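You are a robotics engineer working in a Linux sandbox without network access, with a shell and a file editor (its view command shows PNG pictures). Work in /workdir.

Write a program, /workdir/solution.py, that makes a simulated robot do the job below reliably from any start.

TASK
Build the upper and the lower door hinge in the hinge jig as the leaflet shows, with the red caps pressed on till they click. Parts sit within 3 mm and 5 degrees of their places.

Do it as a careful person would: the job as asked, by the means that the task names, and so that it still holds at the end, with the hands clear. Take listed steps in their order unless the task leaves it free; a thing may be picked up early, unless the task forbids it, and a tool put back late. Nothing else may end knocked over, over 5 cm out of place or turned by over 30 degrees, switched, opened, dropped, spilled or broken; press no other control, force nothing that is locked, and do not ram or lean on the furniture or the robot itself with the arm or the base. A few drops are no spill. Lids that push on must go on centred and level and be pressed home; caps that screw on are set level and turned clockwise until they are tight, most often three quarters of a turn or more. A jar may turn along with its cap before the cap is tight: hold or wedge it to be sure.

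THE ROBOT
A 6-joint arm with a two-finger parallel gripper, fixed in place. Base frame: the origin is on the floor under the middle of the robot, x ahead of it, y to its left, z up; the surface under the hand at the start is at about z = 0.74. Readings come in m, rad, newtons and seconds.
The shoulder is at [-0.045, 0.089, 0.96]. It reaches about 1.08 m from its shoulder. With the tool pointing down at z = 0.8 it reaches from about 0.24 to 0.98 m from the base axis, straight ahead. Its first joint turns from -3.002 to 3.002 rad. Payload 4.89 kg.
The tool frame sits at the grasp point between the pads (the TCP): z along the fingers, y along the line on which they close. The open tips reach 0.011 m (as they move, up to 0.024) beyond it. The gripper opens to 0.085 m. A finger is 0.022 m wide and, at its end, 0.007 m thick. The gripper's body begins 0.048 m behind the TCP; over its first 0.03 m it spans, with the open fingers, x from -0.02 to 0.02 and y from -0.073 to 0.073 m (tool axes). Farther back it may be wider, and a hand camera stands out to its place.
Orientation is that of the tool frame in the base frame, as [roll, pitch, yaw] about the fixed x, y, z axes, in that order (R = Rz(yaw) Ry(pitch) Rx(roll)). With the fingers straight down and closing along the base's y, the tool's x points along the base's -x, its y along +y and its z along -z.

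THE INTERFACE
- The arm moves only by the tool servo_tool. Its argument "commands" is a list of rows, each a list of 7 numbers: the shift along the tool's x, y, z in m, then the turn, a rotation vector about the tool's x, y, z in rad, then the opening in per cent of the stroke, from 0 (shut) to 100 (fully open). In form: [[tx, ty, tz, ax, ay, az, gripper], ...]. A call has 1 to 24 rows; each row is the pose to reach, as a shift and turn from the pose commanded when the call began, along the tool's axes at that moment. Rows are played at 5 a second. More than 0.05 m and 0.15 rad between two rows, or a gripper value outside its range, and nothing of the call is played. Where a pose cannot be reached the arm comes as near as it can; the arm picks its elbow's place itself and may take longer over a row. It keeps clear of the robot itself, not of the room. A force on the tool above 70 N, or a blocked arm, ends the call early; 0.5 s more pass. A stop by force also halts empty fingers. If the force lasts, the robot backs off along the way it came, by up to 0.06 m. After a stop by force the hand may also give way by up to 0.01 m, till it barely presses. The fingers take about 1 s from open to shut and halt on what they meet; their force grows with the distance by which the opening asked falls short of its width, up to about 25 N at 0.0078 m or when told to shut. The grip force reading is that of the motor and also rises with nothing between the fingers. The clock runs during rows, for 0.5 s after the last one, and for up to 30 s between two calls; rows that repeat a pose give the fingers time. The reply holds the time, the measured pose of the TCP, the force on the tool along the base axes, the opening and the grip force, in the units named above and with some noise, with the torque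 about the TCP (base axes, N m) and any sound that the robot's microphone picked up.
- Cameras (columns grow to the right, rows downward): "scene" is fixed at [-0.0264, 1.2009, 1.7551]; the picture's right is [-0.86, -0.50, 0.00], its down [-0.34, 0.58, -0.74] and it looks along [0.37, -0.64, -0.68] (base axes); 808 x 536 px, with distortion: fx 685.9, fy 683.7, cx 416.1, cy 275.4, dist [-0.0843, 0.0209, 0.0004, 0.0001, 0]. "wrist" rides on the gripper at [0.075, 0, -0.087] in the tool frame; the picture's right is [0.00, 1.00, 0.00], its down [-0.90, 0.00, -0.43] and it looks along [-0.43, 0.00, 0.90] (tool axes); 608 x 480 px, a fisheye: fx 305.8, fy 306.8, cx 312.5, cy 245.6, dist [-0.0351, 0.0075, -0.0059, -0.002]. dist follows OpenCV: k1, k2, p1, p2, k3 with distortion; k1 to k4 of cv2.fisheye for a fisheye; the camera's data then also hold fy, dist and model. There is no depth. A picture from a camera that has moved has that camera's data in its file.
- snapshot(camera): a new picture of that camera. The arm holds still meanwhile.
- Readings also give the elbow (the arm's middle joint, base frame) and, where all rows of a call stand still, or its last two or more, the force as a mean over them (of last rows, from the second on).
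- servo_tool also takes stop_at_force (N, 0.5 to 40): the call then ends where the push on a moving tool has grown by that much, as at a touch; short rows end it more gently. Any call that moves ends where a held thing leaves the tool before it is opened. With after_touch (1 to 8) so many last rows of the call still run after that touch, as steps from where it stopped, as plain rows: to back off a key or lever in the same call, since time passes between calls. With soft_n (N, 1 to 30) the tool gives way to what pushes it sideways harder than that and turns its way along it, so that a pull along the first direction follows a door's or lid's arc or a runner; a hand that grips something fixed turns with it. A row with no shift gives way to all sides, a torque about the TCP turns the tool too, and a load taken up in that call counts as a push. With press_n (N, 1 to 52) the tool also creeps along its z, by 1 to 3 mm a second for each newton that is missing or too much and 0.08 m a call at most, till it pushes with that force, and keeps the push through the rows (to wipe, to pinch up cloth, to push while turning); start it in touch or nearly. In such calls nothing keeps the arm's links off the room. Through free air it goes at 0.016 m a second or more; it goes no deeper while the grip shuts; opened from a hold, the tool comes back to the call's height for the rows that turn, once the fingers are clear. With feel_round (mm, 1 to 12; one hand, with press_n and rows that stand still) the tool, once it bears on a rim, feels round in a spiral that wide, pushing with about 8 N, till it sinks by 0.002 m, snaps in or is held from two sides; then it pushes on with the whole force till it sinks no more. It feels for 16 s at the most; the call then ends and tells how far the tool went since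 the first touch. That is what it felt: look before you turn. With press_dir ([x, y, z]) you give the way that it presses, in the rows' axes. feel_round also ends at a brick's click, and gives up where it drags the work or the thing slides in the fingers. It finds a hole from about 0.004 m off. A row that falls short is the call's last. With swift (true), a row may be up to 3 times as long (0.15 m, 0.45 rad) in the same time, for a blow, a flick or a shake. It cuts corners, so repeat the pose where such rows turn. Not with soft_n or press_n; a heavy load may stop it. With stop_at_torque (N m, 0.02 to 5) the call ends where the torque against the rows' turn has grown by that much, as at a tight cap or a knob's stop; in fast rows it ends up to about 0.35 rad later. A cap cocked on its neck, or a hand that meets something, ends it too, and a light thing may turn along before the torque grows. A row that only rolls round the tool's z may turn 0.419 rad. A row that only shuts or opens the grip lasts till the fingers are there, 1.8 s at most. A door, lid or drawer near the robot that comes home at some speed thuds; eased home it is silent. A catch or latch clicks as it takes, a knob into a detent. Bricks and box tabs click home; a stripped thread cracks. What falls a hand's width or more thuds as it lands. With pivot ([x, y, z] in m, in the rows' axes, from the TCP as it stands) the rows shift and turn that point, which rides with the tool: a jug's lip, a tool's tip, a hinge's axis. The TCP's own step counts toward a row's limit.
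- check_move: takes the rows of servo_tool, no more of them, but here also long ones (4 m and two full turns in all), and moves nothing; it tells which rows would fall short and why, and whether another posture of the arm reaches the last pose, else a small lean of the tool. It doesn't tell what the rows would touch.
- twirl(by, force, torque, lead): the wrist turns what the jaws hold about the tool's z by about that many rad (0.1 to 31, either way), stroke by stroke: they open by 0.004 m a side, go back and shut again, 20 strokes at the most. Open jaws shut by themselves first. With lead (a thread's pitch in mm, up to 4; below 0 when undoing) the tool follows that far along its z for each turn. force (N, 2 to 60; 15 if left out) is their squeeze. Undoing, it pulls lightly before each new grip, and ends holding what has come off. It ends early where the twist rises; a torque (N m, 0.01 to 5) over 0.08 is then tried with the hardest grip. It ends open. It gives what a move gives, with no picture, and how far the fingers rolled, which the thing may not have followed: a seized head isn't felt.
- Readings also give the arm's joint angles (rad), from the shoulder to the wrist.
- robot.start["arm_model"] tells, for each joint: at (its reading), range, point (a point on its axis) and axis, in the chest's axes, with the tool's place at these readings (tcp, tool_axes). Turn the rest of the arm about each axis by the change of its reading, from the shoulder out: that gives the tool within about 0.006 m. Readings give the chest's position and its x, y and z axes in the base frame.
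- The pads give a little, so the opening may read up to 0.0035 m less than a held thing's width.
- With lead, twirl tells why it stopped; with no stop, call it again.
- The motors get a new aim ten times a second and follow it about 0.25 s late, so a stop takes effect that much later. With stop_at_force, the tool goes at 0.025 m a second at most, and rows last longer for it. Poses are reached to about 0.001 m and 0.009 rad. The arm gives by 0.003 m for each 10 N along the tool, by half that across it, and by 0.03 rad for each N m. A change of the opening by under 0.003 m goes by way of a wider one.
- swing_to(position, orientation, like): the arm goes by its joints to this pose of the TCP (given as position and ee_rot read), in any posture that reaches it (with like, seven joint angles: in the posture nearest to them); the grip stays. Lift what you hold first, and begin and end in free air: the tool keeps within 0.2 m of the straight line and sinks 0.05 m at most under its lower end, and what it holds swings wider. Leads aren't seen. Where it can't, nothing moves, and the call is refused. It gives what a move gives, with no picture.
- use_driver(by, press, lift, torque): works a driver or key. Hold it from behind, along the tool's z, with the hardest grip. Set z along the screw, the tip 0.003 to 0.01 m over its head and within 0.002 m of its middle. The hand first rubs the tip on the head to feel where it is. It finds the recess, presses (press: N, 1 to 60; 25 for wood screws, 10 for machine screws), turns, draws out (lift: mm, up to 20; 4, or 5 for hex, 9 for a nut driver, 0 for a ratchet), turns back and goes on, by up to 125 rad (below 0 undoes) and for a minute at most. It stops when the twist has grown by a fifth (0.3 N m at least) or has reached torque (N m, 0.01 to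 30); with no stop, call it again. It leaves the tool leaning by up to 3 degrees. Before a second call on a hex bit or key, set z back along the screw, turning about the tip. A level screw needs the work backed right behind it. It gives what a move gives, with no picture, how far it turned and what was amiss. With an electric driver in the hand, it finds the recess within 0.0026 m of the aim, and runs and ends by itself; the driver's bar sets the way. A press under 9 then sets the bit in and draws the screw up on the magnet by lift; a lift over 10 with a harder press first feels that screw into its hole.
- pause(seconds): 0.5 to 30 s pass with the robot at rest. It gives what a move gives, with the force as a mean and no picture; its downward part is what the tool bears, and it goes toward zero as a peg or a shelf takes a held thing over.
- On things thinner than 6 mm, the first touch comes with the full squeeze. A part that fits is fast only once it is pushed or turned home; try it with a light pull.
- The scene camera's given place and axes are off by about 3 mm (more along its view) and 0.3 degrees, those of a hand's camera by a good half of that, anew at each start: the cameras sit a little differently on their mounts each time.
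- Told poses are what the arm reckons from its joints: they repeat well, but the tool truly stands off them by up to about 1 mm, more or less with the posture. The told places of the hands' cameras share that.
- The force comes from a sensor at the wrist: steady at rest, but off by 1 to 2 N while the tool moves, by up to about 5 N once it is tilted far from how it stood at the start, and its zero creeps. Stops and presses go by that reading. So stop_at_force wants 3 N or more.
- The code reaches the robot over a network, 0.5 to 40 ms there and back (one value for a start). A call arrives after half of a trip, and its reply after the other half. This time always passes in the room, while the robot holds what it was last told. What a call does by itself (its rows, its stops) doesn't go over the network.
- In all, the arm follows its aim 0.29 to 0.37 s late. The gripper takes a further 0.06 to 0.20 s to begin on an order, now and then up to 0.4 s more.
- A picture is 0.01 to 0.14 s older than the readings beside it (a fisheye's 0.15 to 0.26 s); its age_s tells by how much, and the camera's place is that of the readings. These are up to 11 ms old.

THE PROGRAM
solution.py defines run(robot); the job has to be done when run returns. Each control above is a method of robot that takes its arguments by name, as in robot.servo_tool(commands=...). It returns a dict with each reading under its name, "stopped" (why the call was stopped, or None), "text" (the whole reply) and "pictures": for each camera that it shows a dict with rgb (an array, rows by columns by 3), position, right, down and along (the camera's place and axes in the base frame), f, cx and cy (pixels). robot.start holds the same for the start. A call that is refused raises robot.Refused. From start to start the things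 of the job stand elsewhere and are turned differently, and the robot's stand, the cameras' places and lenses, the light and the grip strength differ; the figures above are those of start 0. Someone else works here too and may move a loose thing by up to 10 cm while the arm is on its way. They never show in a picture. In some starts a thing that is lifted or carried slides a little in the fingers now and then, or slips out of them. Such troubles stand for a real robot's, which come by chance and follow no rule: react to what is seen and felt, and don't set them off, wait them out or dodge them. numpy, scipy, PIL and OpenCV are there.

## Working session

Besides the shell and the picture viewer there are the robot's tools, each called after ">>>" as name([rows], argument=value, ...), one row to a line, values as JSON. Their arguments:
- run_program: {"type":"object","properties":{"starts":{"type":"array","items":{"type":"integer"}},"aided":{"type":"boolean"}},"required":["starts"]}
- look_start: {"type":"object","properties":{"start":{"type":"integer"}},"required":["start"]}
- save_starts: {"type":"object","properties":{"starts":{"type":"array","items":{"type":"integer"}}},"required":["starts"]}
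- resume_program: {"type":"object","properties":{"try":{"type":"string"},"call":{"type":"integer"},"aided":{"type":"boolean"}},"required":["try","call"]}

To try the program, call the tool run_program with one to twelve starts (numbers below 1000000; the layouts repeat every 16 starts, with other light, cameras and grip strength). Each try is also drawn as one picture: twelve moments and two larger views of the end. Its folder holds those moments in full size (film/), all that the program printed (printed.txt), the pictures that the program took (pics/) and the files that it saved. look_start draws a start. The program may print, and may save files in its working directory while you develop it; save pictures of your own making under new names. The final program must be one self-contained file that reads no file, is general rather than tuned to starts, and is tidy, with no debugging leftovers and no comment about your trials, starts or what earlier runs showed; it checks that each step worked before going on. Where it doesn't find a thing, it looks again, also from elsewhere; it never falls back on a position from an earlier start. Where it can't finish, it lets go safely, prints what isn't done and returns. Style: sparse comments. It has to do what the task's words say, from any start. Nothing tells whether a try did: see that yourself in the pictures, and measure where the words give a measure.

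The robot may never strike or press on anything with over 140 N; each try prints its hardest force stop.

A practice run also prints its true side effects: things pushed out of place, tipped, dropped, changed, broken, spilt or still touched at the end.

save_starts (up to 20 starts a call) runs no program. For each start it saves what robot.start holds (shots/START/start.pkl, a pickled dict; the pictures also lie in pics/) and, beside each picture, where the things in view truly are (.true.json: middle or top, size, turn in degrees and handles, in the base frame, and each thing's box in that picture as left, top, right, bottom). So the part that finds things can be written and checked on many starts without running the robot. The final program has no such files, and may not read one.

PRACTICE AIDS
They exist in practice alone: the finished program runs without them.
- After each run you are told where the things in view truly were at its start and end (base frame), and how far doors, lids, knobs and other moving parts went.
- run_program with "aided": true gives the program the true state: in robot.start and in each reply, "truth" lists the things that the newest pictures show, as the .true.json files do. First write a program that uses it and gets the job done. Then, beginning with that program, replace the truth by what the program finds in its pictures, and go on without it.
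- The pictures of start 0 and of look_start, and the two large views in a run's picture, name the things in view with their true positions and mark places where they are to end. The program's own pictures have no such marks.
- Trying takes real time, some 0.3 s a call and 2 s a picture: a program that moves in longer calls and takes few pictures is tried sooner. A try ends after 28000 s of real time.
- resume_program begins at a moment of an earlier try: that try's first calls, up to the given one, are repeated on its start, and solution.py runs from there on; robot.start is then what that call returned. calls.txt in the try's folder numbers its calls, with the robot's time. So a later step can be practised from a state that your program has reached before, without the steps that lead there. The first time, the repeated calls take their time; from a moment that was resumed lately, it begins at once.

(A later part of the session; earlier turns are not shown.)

```bash
cd /workdir; ls; ls dev dev/src runs; wc -l dev/src/*; cat dev/spy.py dev/chaos.py; cat dev/build.py
```

```text
dev
pics
runs
shots
solution.py
start0
tmp
dev:
build.py
chaos.py
collect.py
cs.py
ds.py
fing.py
fitlib.py
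geo.py
jig.py
jig2.py
jig3.py
jig4.py
jigpar.pkl
jigpar2.pkl
jigpar_1.0.pkl
jigpar_1.6.pkl
jigpar_2.2.pkl
lg.py
mv.py
parts.py
rel.py
sm.py
small.py
sol.py
spy.py
src
sub.py
t1.py
t10.py
t11.py
t12.py
t13.py
t14.py
t15.py
t16.py
t17.py
t18.py
t19.py
t2.py
t20.py
t21.py
t22.py
t23.py
t24.py
t25.py
t26.py
t27.py
t28.py
t29.py
t3.py
t30.py
t31.py
t32.py
t4.py
t5.py
t6.py
t7.py
t8.py
t9.py
x1.py

dev/src:
a_shapes.py
b_hand.py
c_view.py
d_fixtures.py
e_fit.py
f_parts.py
g_plan.py
h_job.py

runs:
002_start0
003_start0
004_start0
005_start0
006_start0
007_start17
007_start18
007_start19
007_start20
007_start21
007_start22
007_start23
007_start24
007_start25
007_start26
007_start27
007_start31
008_start32
008_start33
008_start34
008_start35
008_start36
008_start37
008_start38
008_start40
008_start44
008_start45
008_start46
008_start47
009_start48
009_start51
009_start55
009_start56
009_start57
009_start58
009_start59
009_start62
010_start64
010_start66
010_start68
010_start69
010_start70
010_start72
010_start76
010_start77
  221 dev/src/a_shapes.py
  146 dev/src/b_hand.py
  128 dev/src/c_view.py
  104 dev/src/d_fixtures.py
  137 dev/src/e_fit.py
  309 dev/src/f_parts.py
  321 dev/src/g_plan.py
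  506 dev/src/h_job.py
 1872 total
import pickle as _pk, time as _tm, traceback as _tb
_LOG=[]; _T=[0.0]; _N=[0]; _VIEWS=[]
def _ps(P): return f'({P.p[0]*1e3:.1f},{P.p[1]*1e3:.1f},{P.p[2]*1e3:.1f}) y{np.degrees(P.yaw):.1f} t{np.degrees(np.arccos(np.clip(P.R[2,2],-1,1))):.1f}'
def _rn(p): return 'L' if p.leans else RESTS[p.kind].index(p.rest)
def _f(a):
    if isinstance(a,Part): return f'{a.kind}/{_rn(a)} {_ps(Pose(a.middle,a.pose.R))} q{a.quality:.2f}'
    if isinstance(a,Pose): return _ps(a)
    if isinstance(a,Plan): return f"plan c{a.cost:.2f} w{a.grasp.width*1e3:.0f} pick {_ps(a.pick.tool)} o{a.pick.opening*1e3:.0f} {'jig' if a.into_jig else 'SPOT'} {_ps(a.place.tool)}"
    if isinstance(a,(list,tuple)): return '['+', '.join(_f(x) for x in a if not isinstance(x,View))+']'
    if isinstance(a,(float,np.floating)): return f'{a:.4f}'
    return str(a)
def _say(*a): print(f'[{_N[0]:3d} {_T[0]:5.0f}s]',*a)
class _Spy:
    def __init__(s,r): s._r=r; s.start=r.start; s.Refused=r.Refused
    def __getattr__(s,n):
        def call(**k):
            try: r=getattr(s._r,n)(**k)
            except s.Refused as e: _say('REFUSED',n,e); raise
            _N[0]+=1; _T[0]=r.get('t',_T[0])
            _LOG.append((n,k,{**r,'pictures':{c:{a:b for a,b in p.items() if a!='rgb'} for c,p in r.get('pictures',{}).items()}}))
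            if r.get('stopped') and 'as much as was asked' not in r['stopped']: _say('   STOP',r['stopped'][:110],r['position'],r['force'])
            for l in r['text'].splitlines():
                if l.startswith('heard'): _say('   HEARD',l)
            return r
        return call
def _wrap(cls,name,show):
    fn=getattr(cls,name) if cls else globals()[name]
    def w(*a,**k):
        t=_tm.process_time()
        try: r=fn(*a,**k)
        except Trouble as e:
            if not getattr(e,'said',0): _say('TROUBLE in',name,e); e.said=1
            raise
        m=show(a,r)
        if m is not None: _say(name,m,f'<{_tm.process_time()-t:.1f}s>' if _tm.process_time()-t>2 else '')
        return r
    setattr(cls,name,w) if cls else globals().__setitem__(name,w)
def _keep(a,r):
    b=a[0]; w=b.world
    _VIEWS.append(dict(call=_N[0],cam='wrist' if r.fisheye else 'scene',tool=(b.arm.pose.p,b.arm.pose.R),gap=b.arm.gap,mount=(b.mount.p,b.mount.R),tint=b.tint,by=_tb.extract_stack()[-3].name,
        load=b.load and (b.load.kind,b.load.pose.p,b.load.pose.R,b.grasp.point),
        world=w and dict(astray=set(w.astray),**{k:getattr(w,k) and (getattr(w,k).p,getattr(w,k).R) for k in('jig','board','leaflet')},**{k:[(p.kind,p.rest,p.pose.p,p.pose.R,p.quality,p.doubt) for p in getattr(w,k)] for k in('loose','built')})))
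_wrap(Builder,'picture',_keep)
for _n in ('find_jig','find_board','find_leaflet'): _wrap(None,_n,lambda a,r:_f(r))
_wrap(None,'calibrate',lambda a,r:f'{_ps(r[0])} {((MOUNT.inv()@r[1]).p*1e3).round(1)} {(rotvec((MOUNT.inv()@r[1]).R)*1e3).round(1)} q{r[2]:.2f}')
def _truth(): return [t for n,k,r in _LOG[::-1] if n=='snapshot' for t in [r.get('truth',[])]][0]
_KIND={'hinge pin':'pin','flanged bush':'bush','nylon washer':'washer','red locking cap':'cap'}
def _err(kind,pose):
    """true minus believed middle (base, mm), true tilt minus believed, yaw"""
    m=pose(SHAPES[kind].middle); T=[t for t in _truth() if _KIND.get(t['name'],t['name'].replace('hinge ',''))==kind]
    if not T: return ''
    t=min(T,key=lambda t:norm(t['centre']-m))
    return f" ERR {((t['centre']-m)*1e3).round(1)} tilt {t['tilt']-np.degrees(np.arccos(np.clip(pose.R[2,2],-1,1))):.0f}"+('' if kind in ROUND else f" yaw {np.degrees(wrap(np.radians(t['yaw'])-pose.yaw)):.0f}")
_wrap(Builder,'survey',lambda a,r:' '.join(f"{p.kind.replace(' ','')[:7]}/{_rn(p)}" for p in sorted(a[0].world.loose,key=lambda p:p.kind)))
_wrap(Builder,'seek',lambda a,r:_f(r[0])+_err(r[0].kind,r[0].pose))
_wrap(Builder,'take',lambda a,r:f'{_f(a[2])} gap {a[0].arm.gap*1e3:.1f}')
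_ml=Builder.measure_load
def _ml2(b,m):
    p=b.as_gripped.pose; r=_ml(b,m); pt=b.grasp.point
    _say('in hand',((b.load.pose(pt)-p(pt))*1e3).round(1),f'{np.degrees(rotvec(b.load.pose.R@p.R.T)[1]):.1f}deg q{b.load.quality:.2f}'+_err(b.load.kind,b.arm.pose@b.load.pose)); return r
Builder.measure_load=_ml2
_wrap(Builder,'lower',lambda a,r:f'short {r*1e3:.1f} off {((a[0].arm.pose.p-a[1].p)*1e3).round(1)[:2]} f{a[0].arm.force}')
_wrap(None,'find_in_jig',lambda a,r:f'{a[2].name.replace(" of the "," ")[:-6]}: '+('None' if r is None else f'{((r.pose.p-a[2].goal.pose.p)*1e3).round(1)} {"seated" if is_seated(r,a[2].goal) else "OFF"}')+_err(a[2].goal.kind,a[2].goal.pose))
for _n in ('travel','insert','confirm_load','aim_load','get_bearings'): _wrap(Builder,_n,lambda a,r:None)
_wrap(Builder,'press_cap',lambda a,r:r)
_wrap(Builder,'work_on',lambda a,r:f'=== DONE {a[1].name}' if a[1].goal in a[0].world.built else 'NOT YET')
_wrap(Builder,'recover',lambda a,r:f'=== DONE {a[1].name}' if a[1].goal in a[0].world.built else 'RECOVERED')
_wrap(Builder,'inspect',lambda a,r:f'perched {bool(a[1].perched)}')
_wrap(Builder,'make_room',lambda a,r:'')
_wrap(Builder,'look_round',lambda a,r:' '.join(_f(p) for p in a[0].world.loose if norm((p.middle-a[1])[:2])<.2 and (p.fallen or p.kind in a[0].world.astray)))
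_wrap(None,'porch',lambda a,r:None if r else 'NO PORCH')
_wrap(None,'plan_transfer',lambda a,r:None if r else 'NO PLAN')
_run=run
def run(robot):
    try: _run(_Spy(robot))
    except Exception: print(_tb.format_exc())
    finally:
        _say('cpu',round(_tm.process_time()),'rss',__import__('resource').getrusage(0).ru_maxrss//1024)
        _pk.dump((_LOG,_VIEWS,{**robot.start,'pictures':{c:{a:b for a,b in p.items() if a!='rgb'} for c,p in robot.start['pictures'].items()}}),open('log.pkl','wb'))
        print('\n'*3+' '*3000)
_CH={'rng':None,'seen':set()}
_P_DROP=0.4
_travel0=Builder.travel
def _travel1(b,target,opening=None):
    if _CH['rng'] is None: _CH['rng']=np.random.default_rng(int(np.asarray(b.robot.start['pictures']['scene']['rgb'],np.int64).sum()))
    rng=_CH['rng']; step=b.left_to_do()[0] if b.steps and b.left_to_do() else None
    if b.load is None or step in _CH['seen'] or b.world.off_jig(target.p)>0.02: return _travel0(b,target,opening)
    _CH['seen'].add(step)
    if rng.random()>_P_DROP: return _travel0(b,target,opening)
    follow=b.arm.follow
    def bad(path,opening=None,**k):
        del b.arm.follow
        n=max(1,len(path)-1-int(rng.random()**1.5*min(len(path),12))); arm=b.arm; gap=arm.gap
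        head=list(path[:n+3]); tail=head[-8:]; head=head[:-8]
        if head: follow(head)
        rows=[[*map(float,s.p),*map(float,rotvec(s.R)),100*(0 if i<len(tail)-4 else gap+.02)/STROKE] for i,s in enumerate(arm.aim.inv()@p for p in tail+tail[-1:]*2)]
        arm.read(b.robot.servo_tool(commands=rows)); arm.aim=arm.pose
        _say('CHAOS drop',b.load.kind,'near jig xy',(b.world.jig.inv()(path[n].p)*1e3).round())
        arm.shift(Z*.03,gap+.02); arm.grip(0)
        if arm.gap>gap-.003: _say('CHAOS still held')
    b.arm.follow=bad
    return _travel0(b,target,opening)
Builder.travel=_travel1
import glob,sys,os
here=os.path.dirname(os.path.abspath(__file__))
src=''.join(open(f).read() for f in sorted(glob.glob(here+'/src/*.py')))
open(here+'/sol.py','w').write(src)
if len(sys.argv)>1:
    for extra in sys.argv[1:]:
        if extra!='final': src+='\n\n'+open(here+'/'+extra).read()
    open(here+'/../solution.py','w').write(src)
```

```bash
cd /workdir/dev/src; cat a_shapes.py b_hand.py c_view.py
```

```text
"""Builds the two door hinges in the hinge jig, in the order of the leaflet."""
import contextlib
import copy
import functools
import itertools

import cv2
import numpy as np
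from scipy.spatial.transform import Rotation

MM = 0.001
X, Y, Z = np.eye(3)
BENCH = 0.74
CORNERS = np.array(list(itertools.product((0, 1), repeat=3)), float)


class Pose:
    def __init__(self, p=(0, 0, 0), R=None):
        self.p = np.array(p, float)
        self.R = np.eye(3) if R is None else np.array(R, float)

    def __matmul__(self, other):
        return Pose(self.p + self.R @ other.p, self.R @ other.R)

    def __call__(self, points):
        return np.asarray(points, float) @ self.R.T + self.p

    def inv(self):
        return Pose(-self.R.T @ self.p, self.R.T)

    def moved(self, shift):
        return Pose(self.p + shift, self.R)

    def raised(self, height):
        return self.moved(Z * height)

    def turned(self, rotvec, about):
        R = turn(rotvec)
        return Pose(about + R @ (self.p - about), R @ self.R)

    @property
    def yaw(self):
        return np.arctan2(self.R[1, 0], self.R[0, 0])


def turn(rotvec):
    return Rotation.from_rotvec(rotvec).as_matrix()


def rotvec(R):
    return Rotation.from_matrix(R).as_rotvec()


def flat(x, y, z, yaw):
    return Pose((x, y, z), turn(Z * yaw))


def wrap(angle):
    return (angle + np.pi) % (2 * np.pi) - np.pi


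def norm(v):
    return np.linalg.norm(v, axis=-1)


def ramp(value, low, high):
    return np.clip((value - low) / (high - low), 0, 1)


# ---------------------------------------------------------------- shapes (sizes in mm)

class Box:
    def __init__(self, x0, x1, y0, y1, z0, z1):
        self.lo = np.array([min(x0, x1), min(y0, y1), z0]) * MM
        self.hi = np.array([max(x0, x1), max(y0, y1), z1]) * MM
        self.hull = self.lo + CORNERS * (self.hi - self.lo)

    def distance(self, P):
        d = np.maximum(self.lo - P, P - self.hi)
        return norm(np.maximum(d, 0)) + np.minimum(d.max(-1), 0)

    def hides(self, P, D, slack):
        a, b = (self.lo + slack - P) / D, (self.hi - slack - P) / D
        thick = (self.hi - self.lo).min() > 2 * slack
        return thick & (np.maximum(np.minimum(a, b).max(1), 0) < np.minimum(np.maximum(a, b).min(1), 1))

    def edges(self, step):
        for i in range(3):
            j, k = (i + 1) % 3, (i + 2) % 3
            n = int((self.hi[i] - self.lo[i]) / step)
            for a, b in itertools.product((0, 1), repeat=2):
                t = np.zeros((n, 3))
                t[:, i], t[:, j], t[:, k] = np.arange(1, n + 1) / (n + 1), a, b
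                sides = np.eye(3)[[j, k]] * [[2 * a - 1], [2 * b - 1]]
                yield self.lo + t * (self.hi - self.lo), np.tile(sides[0], (n, 1)), np.tile(sides[1], (n, 1))

    def outline(self, eye, step):
        return ()


class Tube:
    def __init__(self, bore, radius, z0, z1, x=0, y=0):
        self.bore, self.radius, self.z0, self.z1 = bore * MM, radius * MM, z0 * MM, z1 * MM
        self.centre = np.array([x, y, 0]) * MM
        rim = self.centre + self.spokes(24) * self.radius
        self.hull = np.vstack([rim + Z * self.z0, rim + Z * self.z1])

    @staticmethod
    def spokes(n):
        a = np.arange(n) * 2 * np.pi / n
        return np.stack([np.cos(a), np.sin(a), 0 * a], 1)

    def distance(self, P):
        r = norm(P[..., :2] - self.centre[:2])
        across = np.maximum(r - self.radius, self.bore - r) if self.bore else r - self.radius
        along = np.maximum(self.z0 - P[..., 2], P[..., 2] - self.z1)
        return np.hypot(np.maximum(across, 0), np.maximum(along, 0)) + np.minimum(np.maximum(across, along), 0)

    def hides(self, P, D, slack):
        t0, t1 = (self.z0 + slack - P[:, 2]) / D[:, 2], (self.z1 - slack - P[:, 2]) / D[:, 2]
        q = P[:, :2] - self.centre[:2]
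        a, b, c = (D[:, :2] ** 2).sum(1), (q * D[:, :2]).sum(1), (q * q).sum(1)
        root = np.sqrt(np.maximum(b * b - a * (c - (self.radius - slack) ** 2), 0))
        lo = np.maximum(np.maximum(np.minimum(t0, t1), (-b - root) / a), 0)
        hi = np.minimum(np.minimum(np.maximum(t0, t1), (-b + root) / a), 1)
        widest = np.maximum((a * lo + 2 * b) * lo, (a * hi + 2 * b) * hi) + c
        return (lo < hi) & ((self.bore == 0) | (widest > (self.bore + slack) ** 2))

    def edges(self, step):
        for r, side in ((self.bore, -1), (self.radius, 1)):
            n = int(2 * np.pi * r / step)
            if n:
                out = self.spokes(n)
                for z, up in ((self.z0, -1), (self.z1, 1)):
                    yield self.centre + out * r + Z * z, out * side, np.tile(Z * up, (n, 1))

    def outline(self, eye, step):
        q = (eye - self.centre)[:2]
        n = int((self.z1 - self.z0) / step)
        if norm(q) > 1.5 * self.radius and self.z1 - self.z0 > 4.5 * MM:
            z = self.z0 + np.arange(1, n + 1) / (n + 1) * (self.z1 - self.z0)
            for side in (-1, 1):
                a = np.arctan2(q[1], q[0]) + side * np.arccos(self.radius / norm(q))
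                out = np.array([np.cos(a), np.sin(a), 0])
                yield self.centre + out * self.radius + np.outer(z, Z), np.tile(out, (n, 1))


class Shape:
    def __init__(self, *solids, step=1.0):
        self.solids, self.step = solids, step * MM
        self.hull = np.vstack([s.hull for s in solids])
        self.low, self.high = self.hull.min(0), self.hull.max(0)
        self.middle = (self.low + self.high) / 2
        self.radius = norm(self.hull - self.middle).max()
        P, A, B = map(np.vstack, zip(*(e for s in solids for e in s.edges(self.step))))
        sharp = np.all([self.distance(P + 1e-4 * (i * A + j * B)) > 0 for i, j in ((1, 1), (1, -1), (-1, 1))], 0)
        self.points, self.sides = P[sharp], (A[sharp], B[sharp])

    def distance(self, P):
        return np.min([s.distance(P) for s in self.solids], 0)

    def hides(self, P, eye, slack=0.25 * MM):
        D = eye - P
        D = np.where(abs(D) < 1e-9, 1e-9, D)
        return np.any([s.hides(P, D, slack) for s in self.solids], 0)

    def contour(self, eye):
        """The edge points that the eye sees, their tangents, and whether they lie on an outline."""
        A, B = self.sides
        sight = eye - self.points
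        P, T = [self.points], [np.cross(A, B)]
        rim = [((A * sight).sum(1) > 0) != ((B * sight).sum(1) > 0)]
        for solid in self.solids:
            for points, out in solid.outline(eye, self.step):
                points = points[self.distance(points + 1e-4 * out) > 0]
                P.append(points)
                T.append(np.tile(Z, (len(points), 1)))
                rim.append(np.ones(len(points), bool))
        P, T, rim = np.vstack(P), np.vstack(T), np.concatenate(rim)
        seen = ~self.hides(P, eye)
        return P[seen], T[seen], rim[seen]


def hinge_half(bore, eye, arm, length, half_width, height):
    return Shape(Tube(bore, 14, 0, eye), Box(-6.7, 6.7, 10, length - 3, 0, arm),
                 Box(-half_width, half_width, length - 3.7, length + 3.7, 0, height))


def holder(half, floor, top, opening):
    yield -half, half, -9.5, 9.5, 0, floor
    for s in (-1, 1):
        yield s * half, s * (half - 3.2), -9.5, 9.5, floor, top
        yield s * opening, s * (half - 5.1), -9.5, -6.5, floor, top
        yield s * opening, s * (half - 5.1), 6.5, 9.5, floor, top


def jig_fittings():
    for x, length in STATIONS:
        yield Tube(11.5, 16.2, 0, 4, x)
        for u0, u1, v0, v1, z0, z1 in holder(34, 4.5, 17, 19):
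            yield Box(x + u0, x + u1, length + v0, length + v1, z0, z1)
        for u0, u1, v0, v1, z0, z1 in holder(30, 29.2, 41.3, 15):
            yield Box(x + length + v0, x + length + v1, u0, u1, z0, z1)


STATIONS = ((-67.5, 40), (67.5, 60))
PLATE = Shape(Box(-110.4, 175.4, -53, 88.3, -14, 0), step=10)
LABELS = Shape(*(Box(x - 23, x + 23, -47, -33, -0.05, 0.3) for x, _ in STATIONS), step=10)
FITTINGS = Shape(*jig_fittings(), step=2.5)
JIG = Shape(*PLATE.solids, *LABELS.solids, *FITTINGS.solids, step=2.5)
JIG_THICKNESS = 14 * MM
SHAPES = {
    'pin': Shape(Tube(0, 11, 0, 4.5), Tube(0, 5, 4.5, 70.5), Tube(0, 3, 70.5, 74)),
    'bush': Shape(Tube(5.5, 12, 0, 4), Tube(5.5, 6.7, 4, 16), step=0.7),
    'washer': Shape(Tube(5.7, 13, 0, 4), step=0.7),
    'cap': Shape(Tube(5.5, 11, 0, 12), Tube(0, 11, 12, 13.2), Tube(0, 8.2, 13.2, 16), step=0.7),
    'short bracket': hinge_half(6.3, 20, 18, 40, 27.8, 39.7),
    'long bracket': hinge_half(6.3, 20, 18, 60, 27.8, 39.7),
    'short leaf': hinge_half(7.7, 26, 24, 40, 23.8, 35.7),
    'long leaf': hinge_half(7.7, 26, 24, 60, 23.8, 35.7),
}


# ---------------------------------------------------------------- the hand and the arm

STROKE = 85 * MM
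LEAN_OF_CAMERA = np.arcsin(0.431)
MOUNT = Pose((0.075, 0, -0.087), turn(-Y * LEAN_OF_CAMERA) @ turn(Z * np.pi / 2))
BASE_AXIS = np.array([0.06, 0.0, 0.96])
UPPER_ARM, FOREARM, SIDESTEP, WRIST, HAND = 0.425, 0.392, 0.134, 0.1, 0.242


def tip_reach(gap):
    return 10.9 * MM + np.sqrt(0.0575 ** 2 - (gap / 2 - 5.65 * MM) ** 2) - 0.044


def pads(gap):
    tip, half = tip_reach(gap) / MM, gap / 2 / MM
    return Shape(*(Box(-11, 11, s * half, s * (half + 6.7), tip - 37.5, tip) for s in (-1, 1)))


def hand_links(gap):
    """The gripper as bars in the tool's y-z plane: two ends, half thickness, half width (mm)."""
    tip, half = tip_reach(gap) / MM, gap / 2 / MM
    knuckle = np.array([half + 7.55, tip - 44.5])
    swing = np.arctan2(37, 44) - np.arcsin((knuckle[0] - 13.2) / 57.5)
    crank = np.array([30.6, -83.6]) + 31.7 * np.array([np.cos(swing - 0.12), np.sin(swing - 0.12)])
    heel = knuckle + (18, -6.5)
    bars = [((half + 3.35, tip - 37.5), (half + 3.35, tip), 3.35, 11),
            ((half + 9, tip - 37.5), (half + 9, tip - 9), 4, 8),
            (knuckle + (0, 6), heel + (4, 2), 8, 8),
            ((13.2, -77.6), knuckle + 6 * (knuckle - (13.2, -77.6)) / 57.5, 6.5, 19.5),
            (crank - (0, 6), heel + 6 * (heel - crank) / norm(heel - crank), 6.5, 14),
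            ((30.6, -83.6), crank, 9, 14),
            ((28, -140), (28, -74), 13, 31)]
    links = [(np.array(a) * (s, 1), np.array(b) * (s, 1), t, w) for s in (-1, 1) for a, b, t, w in bars]
    return links + [(np.array([0, -140.0]), np.array([0, -65.0]), 16, 37.5)]


def bar_points(link, spacing):
    a, b, thick, wide = link
    along = (b - a) / norm(b - a)
    counts = [int(length / spacing) + 2 for length in (2 * wide, norm(b - a), 2 * thick)]
    t = np.stack(np.meshgrid(*(np.linspace(0, 1, n) for n in counts)), -1).reshape(-1, 3)
    t = t[((t == 0) | (t == 1)).any(1)]
    yz = a + t[:, 1:2] * (b - a) + (2 * t[:, 2:] - 1) * thick * np.array([along[1], -along[0]])
    return np.column_stack([(2 * t[:, 0] - 1) * wide, yz]) * MM


def looking_down(yaw, lean=0.0):
    return turn(Z * yaw) @ np.diag([-1.0, 1, -1]) @ turn(Y * lean)


def posture(pose):
    """A tool pose as base turn, reach, height and three wrist angles. The joints can follow a straight line of these."""
    wrist = pose.p - HAND * pose.R[:, 2] - BASE_AXIS
    base = np.arctan2(wrist[1], wrist[0]) - np.arcsin(min(1, SIDESTEP / norm(wrist[:2])))
    back = turn(-Z * base)
    angles = Rotation.from_matrix(back @ pose.R @ looking_down(0)).as_euler('YXZ')
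    return np.array([base, (back @ (pose.p - BASE_AXIS))[0], pose.p[2], *angles])


def pose_at(q):
    R = Rotation.from_euler('YXZ', q[3:]).as_matrix() @ looking_down(0)
    around = turn(Z * q[0])
    return Pose(BASE_AXIS + around @ (q[1], SIDESTEP + HAND * R[1, 2], q[2] - BASE_AXIS[2]), around @ R)


def skeleton(pose):
    """The elbow, the two ends of the forearm's cross link and the wrist point; None where the arm does not reach."""
    base, _, _, pitch, swing, roll = posture(pose)
    around = turn(Z * base)
    wrist = around.T @ (pose.p - HAND * pose.R[:, 2] - BASE_AXIS)
    joint = wrist - WRIST * np.array([np.cos(pitch), 0, -np.sin(pitch)])
    bend = np.arccos(np.clip((joint[0] ** 2 + joint[2] ** 2 - UPPER_ARM ** 2 - FOREARM ** 2) / (2 * UPPER_ARM * FOREARM), -1, 1))
    lift = np.arctan2(joint[0], joint[2]) - np.arctan2(FOREARM * np.sin(bend), UPPER_ARM + FOREARM * np.cos(bend))
    if not (0.25 < bend < 2.72 and abs(base) < 2.9 and abs(roll) < 2.98 and abs(swing) < 1.15 and joint[0] > 0.12
            and -0.6 < lift + bend - pitch < 3.4 and norm((pose.p - BASE_AXIS)[:2]) > 0.24):
        return None
    elbow = UPPER_ARM * np.array([np.sin(lift), 0, np.cos(lift)])
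    return np.array([elbow, joint * (1, 0, 1), joint, wrist]) @ around.T + BASE_AXIS


def spaced(start, end, step, angle, curved):
    """Poses from start to end, at most a step and an angle apart; curved ones swing round the base."""
    if curved:
        a, b = posture(start), posture(end)
        at = lambda t: pose_at(a + t * (b - a))
    else:
        twist = rotvec(end.R @ start.R.T)
        at = lambda t: Pose(start.p + t * (end.p - start.p), turn(t * twist) @ start.R)
    probes = [at(t) for t in np.linspace(0, 1, 7)]
    need = max(max(norm(b.p - a.p) / step, norm(rotvec(b.R @ a.R.T)) / angle) for a, b in zip(probes, probes[1:]))
    return [at(t) for t in np.linspace(0, 1, int(6 * need) + 2)[1:]]


class Arm:
    """Moves the tool. The servo's rows start from the commanded pose, so that one is tracked as the aim."""

    def __init__(self, robot):
        self.robot, self.clicked = robot, False
        self.read(robot.start)
        self.aim, self.opening = self.pose, min(self.gap, STROKE)

    def read(self, reply):
        self.pose = Pose(reply['position'], Rotation.from_euler('xyz', reply['ee_rot']).as_matrix())
        self.gap, self.stopped, self.text = reply['finger_gap'], reply['stopped'], reply['text']
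        self.force = np.array(reply.get('mean force', reply['force']), float)
        self.clicked |= any(line.startswith('heard') and ('snap' in line or 'click' in line) for line in self.text.splitlines())

    def follow(self, poses, opening=None, rest=1, **options):
        """Plays the poses; tells whether nothing stopped the arm."""
        self.opening = self.opening if opening is None else float(np.clip(opening, 0, STROKE))
        poses = list(poses) + [poses[-1]] * rest
        while poses:
            count = len(poses) if len(poses) <= 21 else min(21, len(poses) - rest - 2)
            batch, poses = poses[:count], poses[count:]
            steps = [self.aim.inv() @ pose for pose in batch]
            rows = [[*map(float, s.p), *map(float, rotvec(s.R)), 100 * self.opening / STROKE] for s in steps]
            self.read(self.robot.servo_tool(commands=rows, **options))
            start, self.aim = self.aim, batch[-1]
            if self.stopped or 'press_n' in options:
                way = self.aim.p - start.p
                self.aim = Pose(start.p + way * (way @ (self.pose.p - start.p)) / (way @ way + 1e-12), self.aim.R)
            error = np.r_[self.pose.p - self.aim.p, rotvec(self.pose.R @ self.aim.R.T)]
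            if 'press_n' in options or norm(error[:3]) > 3 * MM + 0.5 * MM * norm(self.force) or norm(error[3:]) > 0.03:
                self.aim = self.pose
            elif not (poses or options or self.stopped) and norm(self.force) < 3:
                self.aim = nudged(self.aim, error / 2)
            if self.stopped:
                return False
        return True

    def move(self, target, opening=None, step=0.04, **options):
        return self.follow(spaced(self.aim, target, step, 0.13, False), opening, **options)

    def shift(self, by, opening=None, **options):
        return self.move(self.aim.moved(by), opening, **options)

    def grip(self, opening):
        return self.follow([self.aim], opening, rest=2)

    def settle(self, target, point, tolerance):
        """Takes up what is left between where a point of the tool is and where it should be."""
        if norm(self.pose(point) - target(point)) > tolerance:
            self.aim = self.pose
            self.move(target)


# ---------------------------------------------------------------- pictures

def sample(image, uv, fill=0):
    shape = uv.shape[:-1]
    uv = uv.reshape(-1, 2).astype(np.float32)
    rows = len(uv) // 1000 + 1
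    padded = np.zeros((rows * 1000, 2), np.float32)
    padded[:len(uv)] = uv
    values = cv2.remap(image, padded.reshape(rows, 1000, 2), None, cv2.INTER_LINEAR, borderValue=fill)
    return values.reshape(rows * 1000, -1)[:len(uv)].reshape(shape + image.shape[2:])


def blur(image, sigma):
    return cv2.GaussianBlur(image, (0, 0), sigma)


def grow(mask, size):
    return cv2.dilate(mask.astype(np.uint8), cv2.getStructuringElement(cv2.MORPH_ELLIPSE, (2 * size + 1,) * 2)) > 0


def bench_tint(logs):
    """The log red/green and blue/green of the commonest green, and the share of the picture that has it."""
    u, v = logs[..., 0] - logs[..., 1], logs[..., 2] - logs[..., 1]
    green = (u + v < -0.18) & (u < 0) & (v < 0.05) & (logs[..., 1] > 3.8)
    counts, us, vs = np.histogram2d(u[green], v[green], 60, [[-0.6, 0.1]] * 2)
    i, j = np.unravel_index(blur(counts, 1.5).argmax(), counts.shape)
    near = green & (abs(u - us[i]) < 0.05) & (abs(v - vs[j]) < 0.05)
    return (np.array([np.median(u[near]), np.median(v[near])]) if near.any() else np.full(2, -0.16)), near.mean()


class View:
    """A picture with its camera. For the wrist camera, tool and gap tell how the hand stood."""

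    def __init__(self, picture, tool=None, gap=STROKE, mount=MOUNT, tint=None):
        rgb = np.asarray(picture['rgb'])[..., :3]
        self.size = np.array(rgb.shape[1::-1])
        self.focal = np.array([picture['f'], picture.get('fy', picture['f'])], float)
        self.centre = np.array([picture['cx'], picture['cy']], float)
        self.dist = np.array(picture.get('dist', np.zeros(5)), float)
        self.fisheye = picture.get('model') == 'fisheye'
        self.tool, self.gap, self.figure = tool, gap, None
        if tool is None:
            left, _, right = np.linalg.svd(np.array([picture[k] for k in ('right', 'down', 'along')], float).T)
            self.pose = Pose(picture['position'], left @ right)
        else:
            self.pose = tool @ mount
        self.mask_hand()
        self.read_colours(blur(rgb.astype(np.float32), 0.7), tint)

    def mask_hand(self):
        shut = np.zeros(self.size[::-1], np.uint8)
        if self.fisheye:
            v, u = np.indices(shut.shape)
            shut[np.hypot(u - self.centre[0], v - self.centre[1]) > 0.99 * self.focal[0]] = 1
        pad_area = np.zeros_like(shut)
        if self.tool is not None:
            for link in hand_links(self.gap):
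                uv = self.project(self.tool(bar_points(link, 20)))
                cv2.fillConvexPoly(pad_area if link[3] == 11 else shut, cv2.convexHull(np.int32(uv.round())), 1)
        self.beside_links = ~grow(shut, 3)
        self.open = self.beside_links & ~grow(pad_area, 4)

    def read_colours(self, rgb, tint):
        """Colours are taken relative to the bench top, which cancels colour cast and exposure."""
        logs, self.burnt = np.log(rgb + 4), rgb[..., 0] > 244
        self.tint, share = bench_tint(blur(logs, 1.5)[::2, ::2])
        if tint is not None and (share < 0.1 or norm(self.tint - tint) > 0.05):
            self.tint = tint
        self.red = logs[..., 0] - logs[..., 1] - np.float32(self.tint[0])
        self.blue = logs[..., 2] - logs[..., 1] - np.float32(self.tint[1])
        weight = np.float32((np.hypot(self.red, self.blue) < 0.068) & (logs[..., 1] > 3.5) & self.open)
        level = np.median(logs[..., 1][weight > 0]) if weight.any() else np.log(130)
        small = [cv2.resize(a, None, fx=0.25, fy=0.25, interpolation=cv2.INTER_AREA)
                 for a in (weight * logs[..., 1], weight)]
        local = (blur(small[0], 8) + 0.02 * level) / (blur(small[1], 8) + 0.02)
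        self.light = logs[..., 1] - cv2.resize(np.float32(local), tuple(map(int, self.size)))
        lin = (rgb / np.float32(np.exp(level))) ** 1.5 * 66
        self.features = np.dstack([lin.mean(2), 2 * (lin[..., 0] - lin[..., 1]), 2 * (lin[..., 2] - lin[..., 1])])
        steps = norm(self.features[1:] - self.features[:-1])[weight[1:] > 0]
        self.grain = max(float(np.median(steps)) * 0.8, 1.0) if len(steps) > 100 else 2.0

    def edge_field(self, window, sigma):
        """The doubled angle of the edges' normals as a vector, of length 1 at a clear edge."""
        dx, dy = (cv2.Sobel(self.features[window], -1, i, 1 - i, scale=1 / 8) for i in (1, 0))
        parts = blur(np.dstack([(dx * dx - dy * dy).sum(2), 2 * (dx * dy).sum(2), (dx * dx + dy * dy).sum(2)]), sigma)
        return parts[..., :2] / (parts[..., 2:] + np.float32(2.2 * self.grain) ** 2)

    def project(self, P, pose=None):
        pose = pose or self.pose
        q, k = (P - pose.p) @ pose.R, self.dist
        if self.fisheye:
            r = np.hypot(q[..., 0], q[..., 1]) + 1e-12
            t = np.minimum(np.arctan2(r, q[..., 2]), 1.45)
            s = t * t
            xy = q[..., :2] * (t * (1 + s * (k[0] + s * (k[1] + s * (k[2] + s * k[3])))) / r)[..., None]
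        else:
            xy = np.clip(q[..., :2] / np.maximum(q[..., 2:], 1e-3), -1.5, 1.5)
            s = (xy * xy).sum(-1, keepdims=True)
            xy = xy * (1 + s * (k[0] + s * (k[1] + s * k[4])) + 2 * (xy * k[3:1:-1]).sum(-1, keepdims=True)) + s * k[3:1:-1]
        return xy * self.focal + self.centre

    def on_plane(self, uv, height):
        K = np.array([[self.focal[0], 0, self.centre[0]], [0, self.focal[1], self.centre[1]], [0, 0, 1]])
        undo = cv2.fisheye.undistortPoints if self.fisheye else cv2.undistortPoints
        xy = undo(np.array(uv, float).reshape(-1, 1, 2), K, self.dist).reshape(-1, 2)
        rays = np.column_stack([xy, np.ones(len(xy))]) @ self.pose.R.T
        return self.pose.p + rays * ((height - self.pose.p[2]) / np.minimum(rays[:, 2:], -1e-3))

    def within(self, uv, mask=None):
        return sample(np.float32(self.open if mask is None else mask), uv) > 0.99

    def rectangle(self, pose, xs, ys, z):
        """The pixels that show a level rectangle (mm)."""
        corners = np.array([(xs[i], ys[j], z) for i, j in ((0, 0), (1, 0), (1, 1), (0, 1), (0, 0))]) * MM
        border = self.project(pose(np.vstack([np.linspace(a, b, 60) for a, b in zip(corners, corners[1:])])))
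        return cv2.fillPoly(np.zeros(self.open.shape, np.uint8), [np.int32(border.round())], 1) > 0

    def silhouette(self, shape, pose, origin=(0, 0), size=None, zoom=1):
        mask = np.zeros((self.size if size is None else size)[::-1], np.uint8)
        for solid in shape.solids:
            points = solid.hull
            if isinstance(solid, Box) and norm(solid.hi - solid.lo) > 0.1:
                points = np.vstack([e[0] for e in solid.edges(0.02)] + [points])
            uv = (self.project(pose(points)) - origin) * zoom * 16
            cv2.fillConvexPoly(mask, cv2.convexHull(np.int32(uv.round())), 1, shift=4)
        return mask
```

```bash
cd /workdir/dev/src; cat d_fixtures.py e_fit.py
```

```text
# ---------------------------------------------------------------- the jig, the peg board and the leaflet

BOARD_TOP, WASHER_SEAT = 10 * MM, 19 * MM
WOOD = (0.36, -0.19)
BOARD = Shape(Box(-110, 110, -100, 100, 0, 10), step=4)
BUSH_PEGS, WASHER_PEGS = [(x, -65) for x in (-78, -26, 26, 78)], [(-78, 0), (-26, 0)]
PEGS = Shape(*(Tube(0, 4, 10, 20, *peg) for peg in BUSH_PEGS), *(Tube(0, 7, 10, 26, *peg) for peg in WASHER_PEGS))
PEG_AXES = np.array([(*peg, z) for peg in BUSH_PEGS + WASHER_PEGS for z in (12, 15, 19)]) * MM
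LEAFLET_SLOPE = Pose((0, 0, 0), turn(-X * 0.49))
LEAFLET_SHEET = Shape(Box(-217, 217, -2, 6, -5, 305), step=10)
LEAFLET_BULK = Shape(Box(-215, 215, -4, 30, -10, 305), step=100)
LEAFLET_FOOT = Shape(Box(-217, 217, -4, 200, 0, 4), step=10)


def lattice(xs, ys, zs):
    return np.stack(np.meshgrid(xs, ys, zs), -1).reshape(-1, 3) * MM


def frame_points(x, y, z, n=8):
    t = np.linspace(0.08, 0.92, n)
    return np.vstack([lattice(x[0] + t * (x[1] - x[0]), y, [z]), lattice(x, y[0] + t * (y[1] - y[0]), [z])])


def colour_map(view, name):
    red, blue, light = view.red, view.blue, view.light
    if name == 'yellow':
        return ramp(blue, -0.4, -0.65) * ramp(red, 0.15, 0.25)
    if name == 'slate':
        return ramp(blue - red, -0.02, 0.04) * ramp(blue, 0.12, 0.18) * ramp(red, -0.05, 0.05) * ramp(light, 0.45, 0.3)
    if name == 'wood':
        return ramp(red + 0.17 * view.burnt, 0.17, 0.25) * ramp(red, 0.7, 0.55) * ramp(blue, 0.02, -0.05) * ramp(blue, -0.6, -0.45)
    return ramp(light, 0.15, 0.3) * ramp(red, 0.04, 0.1) * ramp(abs(red - blue), 0.25, 0.15)


def best_place(views, marks, anchors, yaws, height, anchor=(0, 0, 0)):
    """The flat pose at which the marks (points, colour, weight) agree best with the pictures."""
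    maps = [[np.float32(np.dstack([blur(np.float32(colour_map(v, name)), 1.0) * 2 - 1, v.open]) * v.open[..., None])
             for _, name, _ in marks] for v in views]

    def score(places):
        c, s = np.cos(places[:, 2:]), np.sin(places[:, 2:])
        total = np.zeros(len(places))
        for k, (points, _, weight) in enumerate(marks):
            q = points - anchor
            P = np.stack([places[:, :1] + c * q[:, 0] - s * q[:, 1], places[:, 1:2] + s * q[:, 0] + c * q[:, 1],
                          height + points[:, 2] + 0 * c], -1)
            votes, seen = sum(sample(m[k], v.project(P)).mean(1) for v, m in zip(views, maps)).T
            total += weight * votes / np.maximum(seen, 1)
        return total / sum(abs(m[2]) for m in marks)

    places = np.array([(*a[:2], yaw) for a in anchors for yaw in yaws])
    if not len(places):
        return None, -1
    scores = np.concatenate([score(part) for part in np.array_split(places, len(places) // 2000 + 1)])
    found = []
    for place in places[np.argsort(-scores)[:4]]:
        for size in (1, 0.6, 0.3, 0.15, 0.08):
            near = place + np.array(list(itertools.product(range(-2, 3), repeat=3))) * (0.008, 0.008, 0.04) * size
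            scores = score(near)
            place = near[scores >= scores.max() - 1e-3].mean(0)
        found.append((scores.max(), place))
    quality, (x, y, yaw) = max(found, key=lambda f: f[0])
    return flat(x, y, height, yaw) @ Pose(-np.array(anchor) * (1, 1, 0)), quality


def spots_of(views, name, height, cell):
    spots = [np.zeros((0, 3))]
    for view in views:
        uv = np.argwhere((colour_map(view, name) > 0.8) & view.open)[::3, ::-1]
        if len(uv):
            spots.append(view.on_plane(uv, height))
    spots = np.vstack(spots)
    spots = spots[norm(spots[:, :2]) < 1.25]
    cells, counts = np.unique((spots / cell).round(), axis=0, return_counts=True)
    return cells[np.argsort(-counts)[:250]] * cell


def find_jig(views):
    holders = np.vstack([p for x, length in STATIONS for p in (
        lattice(x + np.linspace(-27, 27, 5), [length], [8]), lattice([x + length], np.linspace(-24, 24, 5), [20, 34]))])
    rings = np.vstack([Tube.spokes(6) * 0.014 + (x * MM, 0, 0.004) for x, _ in STATIONS])
    marks = [(holders, 'yellow', 1), (rings, 'yellow', 0.5), (frame_points((-100, 165), (-50, 80), 0), 'slate', 1),
             (frame_points((-128, 192), (-70, 105), -14), 'slate', -0.5)]
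    top = BENCH + JIG_THICKNESS
    return best_place(views, marks, spots_of(views, 'yellow', top + 0.03, 0.014), np.arange(-np.pi, np.pi, 0.12),
                      top, (0.1275, 0, 0))


def find_board(views, jig):
    marks = [(frame_points((-103, 103), (-93, 93), 10), 'wood', 1), (lattice([-50, 0, 50], [-40, 50], [10]), 'wood', 0.5),
             (frame_points((-120, 120), (-110, 110), 5), 'wood', -1)]
    bench = jig.p[2] - JIG_THICKNESS
    return best_place(views, marks, spots_of(views, 'wood', bench, 0.025), jig.yaw + np.arange(-0.7, 0.71, 0.1), bench)


def find_leaflet(views, jig):
    border = frame_points((-204, 204), (6, 294), 0, 12)[:, [0, 2, 1]]
    beside = lattice([-220, 220], [0], np.linspace(40, 280, 7))
    marks = [(LEAFLET_SLOPE(border), 'white', 1), (LEAFLET_SLOPE(beside), 'white', -0.5),
             (lattice(np.linspace(-200, 200, 14), [-8], [0]), 'white', -0.7)]
    anchors = jig(lattice(np.arange(-260, 330, 20), np.arange(90, 420, 12), [0]))
    return best_place(views, marks, anchors, jig.yaw + np.arange(-0.36, 0.37, 0.06), jig.p[2] - JIG_THICKNESS)


# ---------------------------------------------------------------- fitting shapes to the edges in pictures

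ORIGIN = Pose()


def nudged(pose, x, about=(0, 0, 0)):
    return pose.turned(x[3:6], pose(about)).moved(x[:3])


class Sight:
    """A shape looked for in a view. placing(x) is its pose in the camera's frame; blockers may hide it."""

    def __init__(self, view, shape, placing, blockers=(), mask=None):
        self.view, self.shape, self.placing, self.mask = view, shape, placing, mask
        self.blockers = [(other, pose.inv() @ view.pose) for other, pose in blockers]

    def contour(self, x):
        """Visible edge points, their pixels and normals, the length in pixels that each stands for, and the outline."""
        pose = self.placing(x)
        P, T, rim = self.shape.contour(pose.inv().p)
        uv = self.view.project(pose(P), ORIGIN)
        along = self.view.project(pose(P + self.shape.step * T), ORIGIN) - uv
        seen = self.view.within(uv, self.mask) & (norm(along) > 0.1)
        for other, camera in self.blockers:
            seen[seen] = ~other.hides(camera(pose(P[seen])), camera.p, MM)
        length = norm(along[seen])
        return P[seen], uv[seen], along[seen][:, ::-1] * (1, -1) / length[:, None], length, rim[seen]

    def nearest_edges(self, uv, normals, reach):
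        """How far along each normal the most likely edge lies, and how strong it is."""
        offsets = np.arange(-reach - 1, reach + 1.01, 0.5)
        line = uv[:, None] + offsets[:, None] * normals[:, None]
        beside = (normals[:, ::-1] * (1, -1))[:, None]
        profile = sum(sample(self.view.features, line + k * beside) for k in (-1, 0, 1)) / 3
        slope = norm(profile[:, 2:] - profile[:, :-2])
        before, here, after, offsets = slope[:, :-2], slope[:, 1:-1], slope[:, 2:], offsets[2:-2]
        merit = ((here >= after) & (here > before)) * np.sqrt(here) * np.exp(-0.5 * (offsets / (0.6 * reach)) ** 2)
        best = np.arange(len(uv)), merit.argmax(1)
        bend = np.minimum(before[best] - 2 * here[best] + after[best], -1e-6)
        found = merit[best] > 0
        return (offsets[best[1]] + 0.25 * (before[best] - after[best]) / bend) * found, here[best] * found

    def support(self, x):
        """The share of the visible contour that lies on edges, and its length in pixels."""
        _, uv, normals, length, rim = self.contour(x)
        if len(uv) < 8:
            return 0.0, 0.0
        offset, strength = self.nearest_edges(uv, normals, 2.5)
        good = ramp(abs(offset), 1.7, 0.7) * ramp(strength / self.view.grain, 1.3, 3)
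        return np.average(good, weights=length * (0.5 + rim)), length.sum()

    def visible(self, x):
        return len(self.contour(x)[0]) / len(self.shape.contour(self.placing(x).inv().p)[0])


def adjust(sights, spread, reaches, x=None):
    """The parameters, each expected within its spread, that lay the contours on the edges."""
    spread = np.array(spread, float)
    x = np.zeros(len(spread)) if x is None else np.array(x, float)
    for reach in reaches:
        blocks = []
        for sight in sights:
            P, uv, normals, length, _ = sight.contour(x)
            if len(P) < 8:
                continue
            offset, strength = sight.nearest_edges(uv, normals, reach)
            moved = sight.view.project(np.array([sight.placing(x + d)(P) for d in np.eye(len(x)) * 1e-5]), ORIGIN)
            slopes = ((moved - uv) * normals).sum(-1).T / 1e-5 * spread
            blocks.append((slopes, offset, np.minimum(length / 6, 1) * ramp(strength / sight.view.grain, 1.3, 6)))
        if not blocks:
            break
        slopes, offset, weight = map(np.concatenate, zip(*blocks))
        change = np.zeros(len(x))
        for _ in range(6):
            w = weight / (0.5 ** 2 + (slopes @ change - offset) ** 2 * (2 / reach) ** 2)
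            change = np.linalg.solve(slopes.T @ (slopes * w[:, None]) + np.eye(len(x)), slopes.T @ (w * offset) - x / spread)
        x = x + change * spread
    return x


def refine(views, shape, pose, spread, reaches, blockers=()):
    """A pose fitted to the views, the share of its visible contour that they support, and the share that is visible."""
    cameras = [view.pose.inv() for view in views]
    sights = [Sight(view, shape, lambda x, camera=camera: camera @ nudged(pose, x), blockers)
              for view, camera in zip(views, cameras)]
    x = adjust(sights, spread, reaches)
    shares, lengths = np.array([sight.support(x) for sight in sights]).T
    return nudged(pose, x), shares @ lengths / (lengths.sum() + 10), max(sight.visible(x) for sight in sights)


class Patch:
    """A piece of a picture in which contours are slid about to find where they fit best."""

    def __init__(self, view, centre, radius, zoom, figure, known):
        self.view, self.zoom, self.size = view, zoom, np.full(2, int(2 * radius * zoom) + 1)
        self.origin = np.asarray(centre, float) - radius
        low = np.maximum(self.origin.astype(int) - 4, 0)
        window = tuple(slice(start, start + int(2 * radius) + 10) for start in low[::-1])
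        field = np.dstack([view.edge_field(window, 0.75 / zoom), 2 * figure[window] - 1]) * known[window][..., None]
        warp = np.column_stack([np.eye(2) / zoom, self.origin - low])
        self.field = cv2.warpAffine(field, warp, tuple(map(int, self.size)), flags=cv2.INTER_LINEAR | cv2.WARP_INVERSE_MAP)

    def slide(self, shape, pose, limit, filled=0.4):
        """The best score of the shape within limit cells of its pose, and the shift in pixels that gives it."""
        P, T, rim = shape.contour(pose.inv()(self.view.pose.p))
        uv = self.view.project(pose(P))
        along = self.view.project(pose(P + shape.step * T)) - uv
        q = ((uv - self.origin) * self.zoom).round().astype(int)
        corner, size = q.min(0) - 3, np.ptp(q, axis=0) + 7
        low = np.maximum(corner - int(limit), 0)
        high = np.minimum(corner + size + int(limit), self.size)
        if (high - low < size).any():
            return -1.0, np.zeros(2)
        template = np.zeros((size[1], size[0], 3), np.float32)
        weight, angle = norm(along) * (0.5 + rim), 2 * np.arctan2(-along[:, 0], along[:, 1])
        votes = np.column_stack([np.cos(angle), np.sin(angle), 0 * angle]) * (weight / weight.sum())[:, None]
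        np.add.at(template, tuple((q - corner).T[::-1]), votes * (1 - filled))
        inside = self.view.silhouette(shape, pose, self.origin + corner / self.zoom, size, self.zoom) > 0
        ring = grow(inside, 3) & ~inside
        template[..., 2] = filled * (0.6 * inside / max(inside.sum(), 1) - 0.4 * ring / max(ring.sum(), 1))
        scores = cv2.matchTemplate(self.field[low[1]:high[1], low[0]:high[0]], template, cv2.TM_CCORR)
        _, best, _, where = cv2.minMaxLoc(scores)
        return best, (low + where - corner) / self.zoom


def calibrate(views, jig):
    """The jig's pose and the wrist camera's mount, from views of the jig and of the finger pads."""
    mount = lambda x: MOUNT @ nudged(ORIGIN, x[6:])
    sights = []
    for view in views:
        sights.append(Sight(view, JIG, lambda x, v=view: (v.tool @ mount(x)).inv() @ nudged(jig, x)))
        sights.append(Sight(view, pads(view.gap), lambda x: mount(x).inv(), mask=view.beside_links))
    spread = [0.01, 0.01, 0.002, 0.003, 0.003, 0.05] + [0.002] * 3 + [0.004] * 3
    x = adjust(sights, spread, (9, 7, 5, 4, 3, 2.5, 2, 2))
    return nudged(jig, x), mount(x), np.mean([sight.support(x)[0] for sight in sights[::2]])
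```

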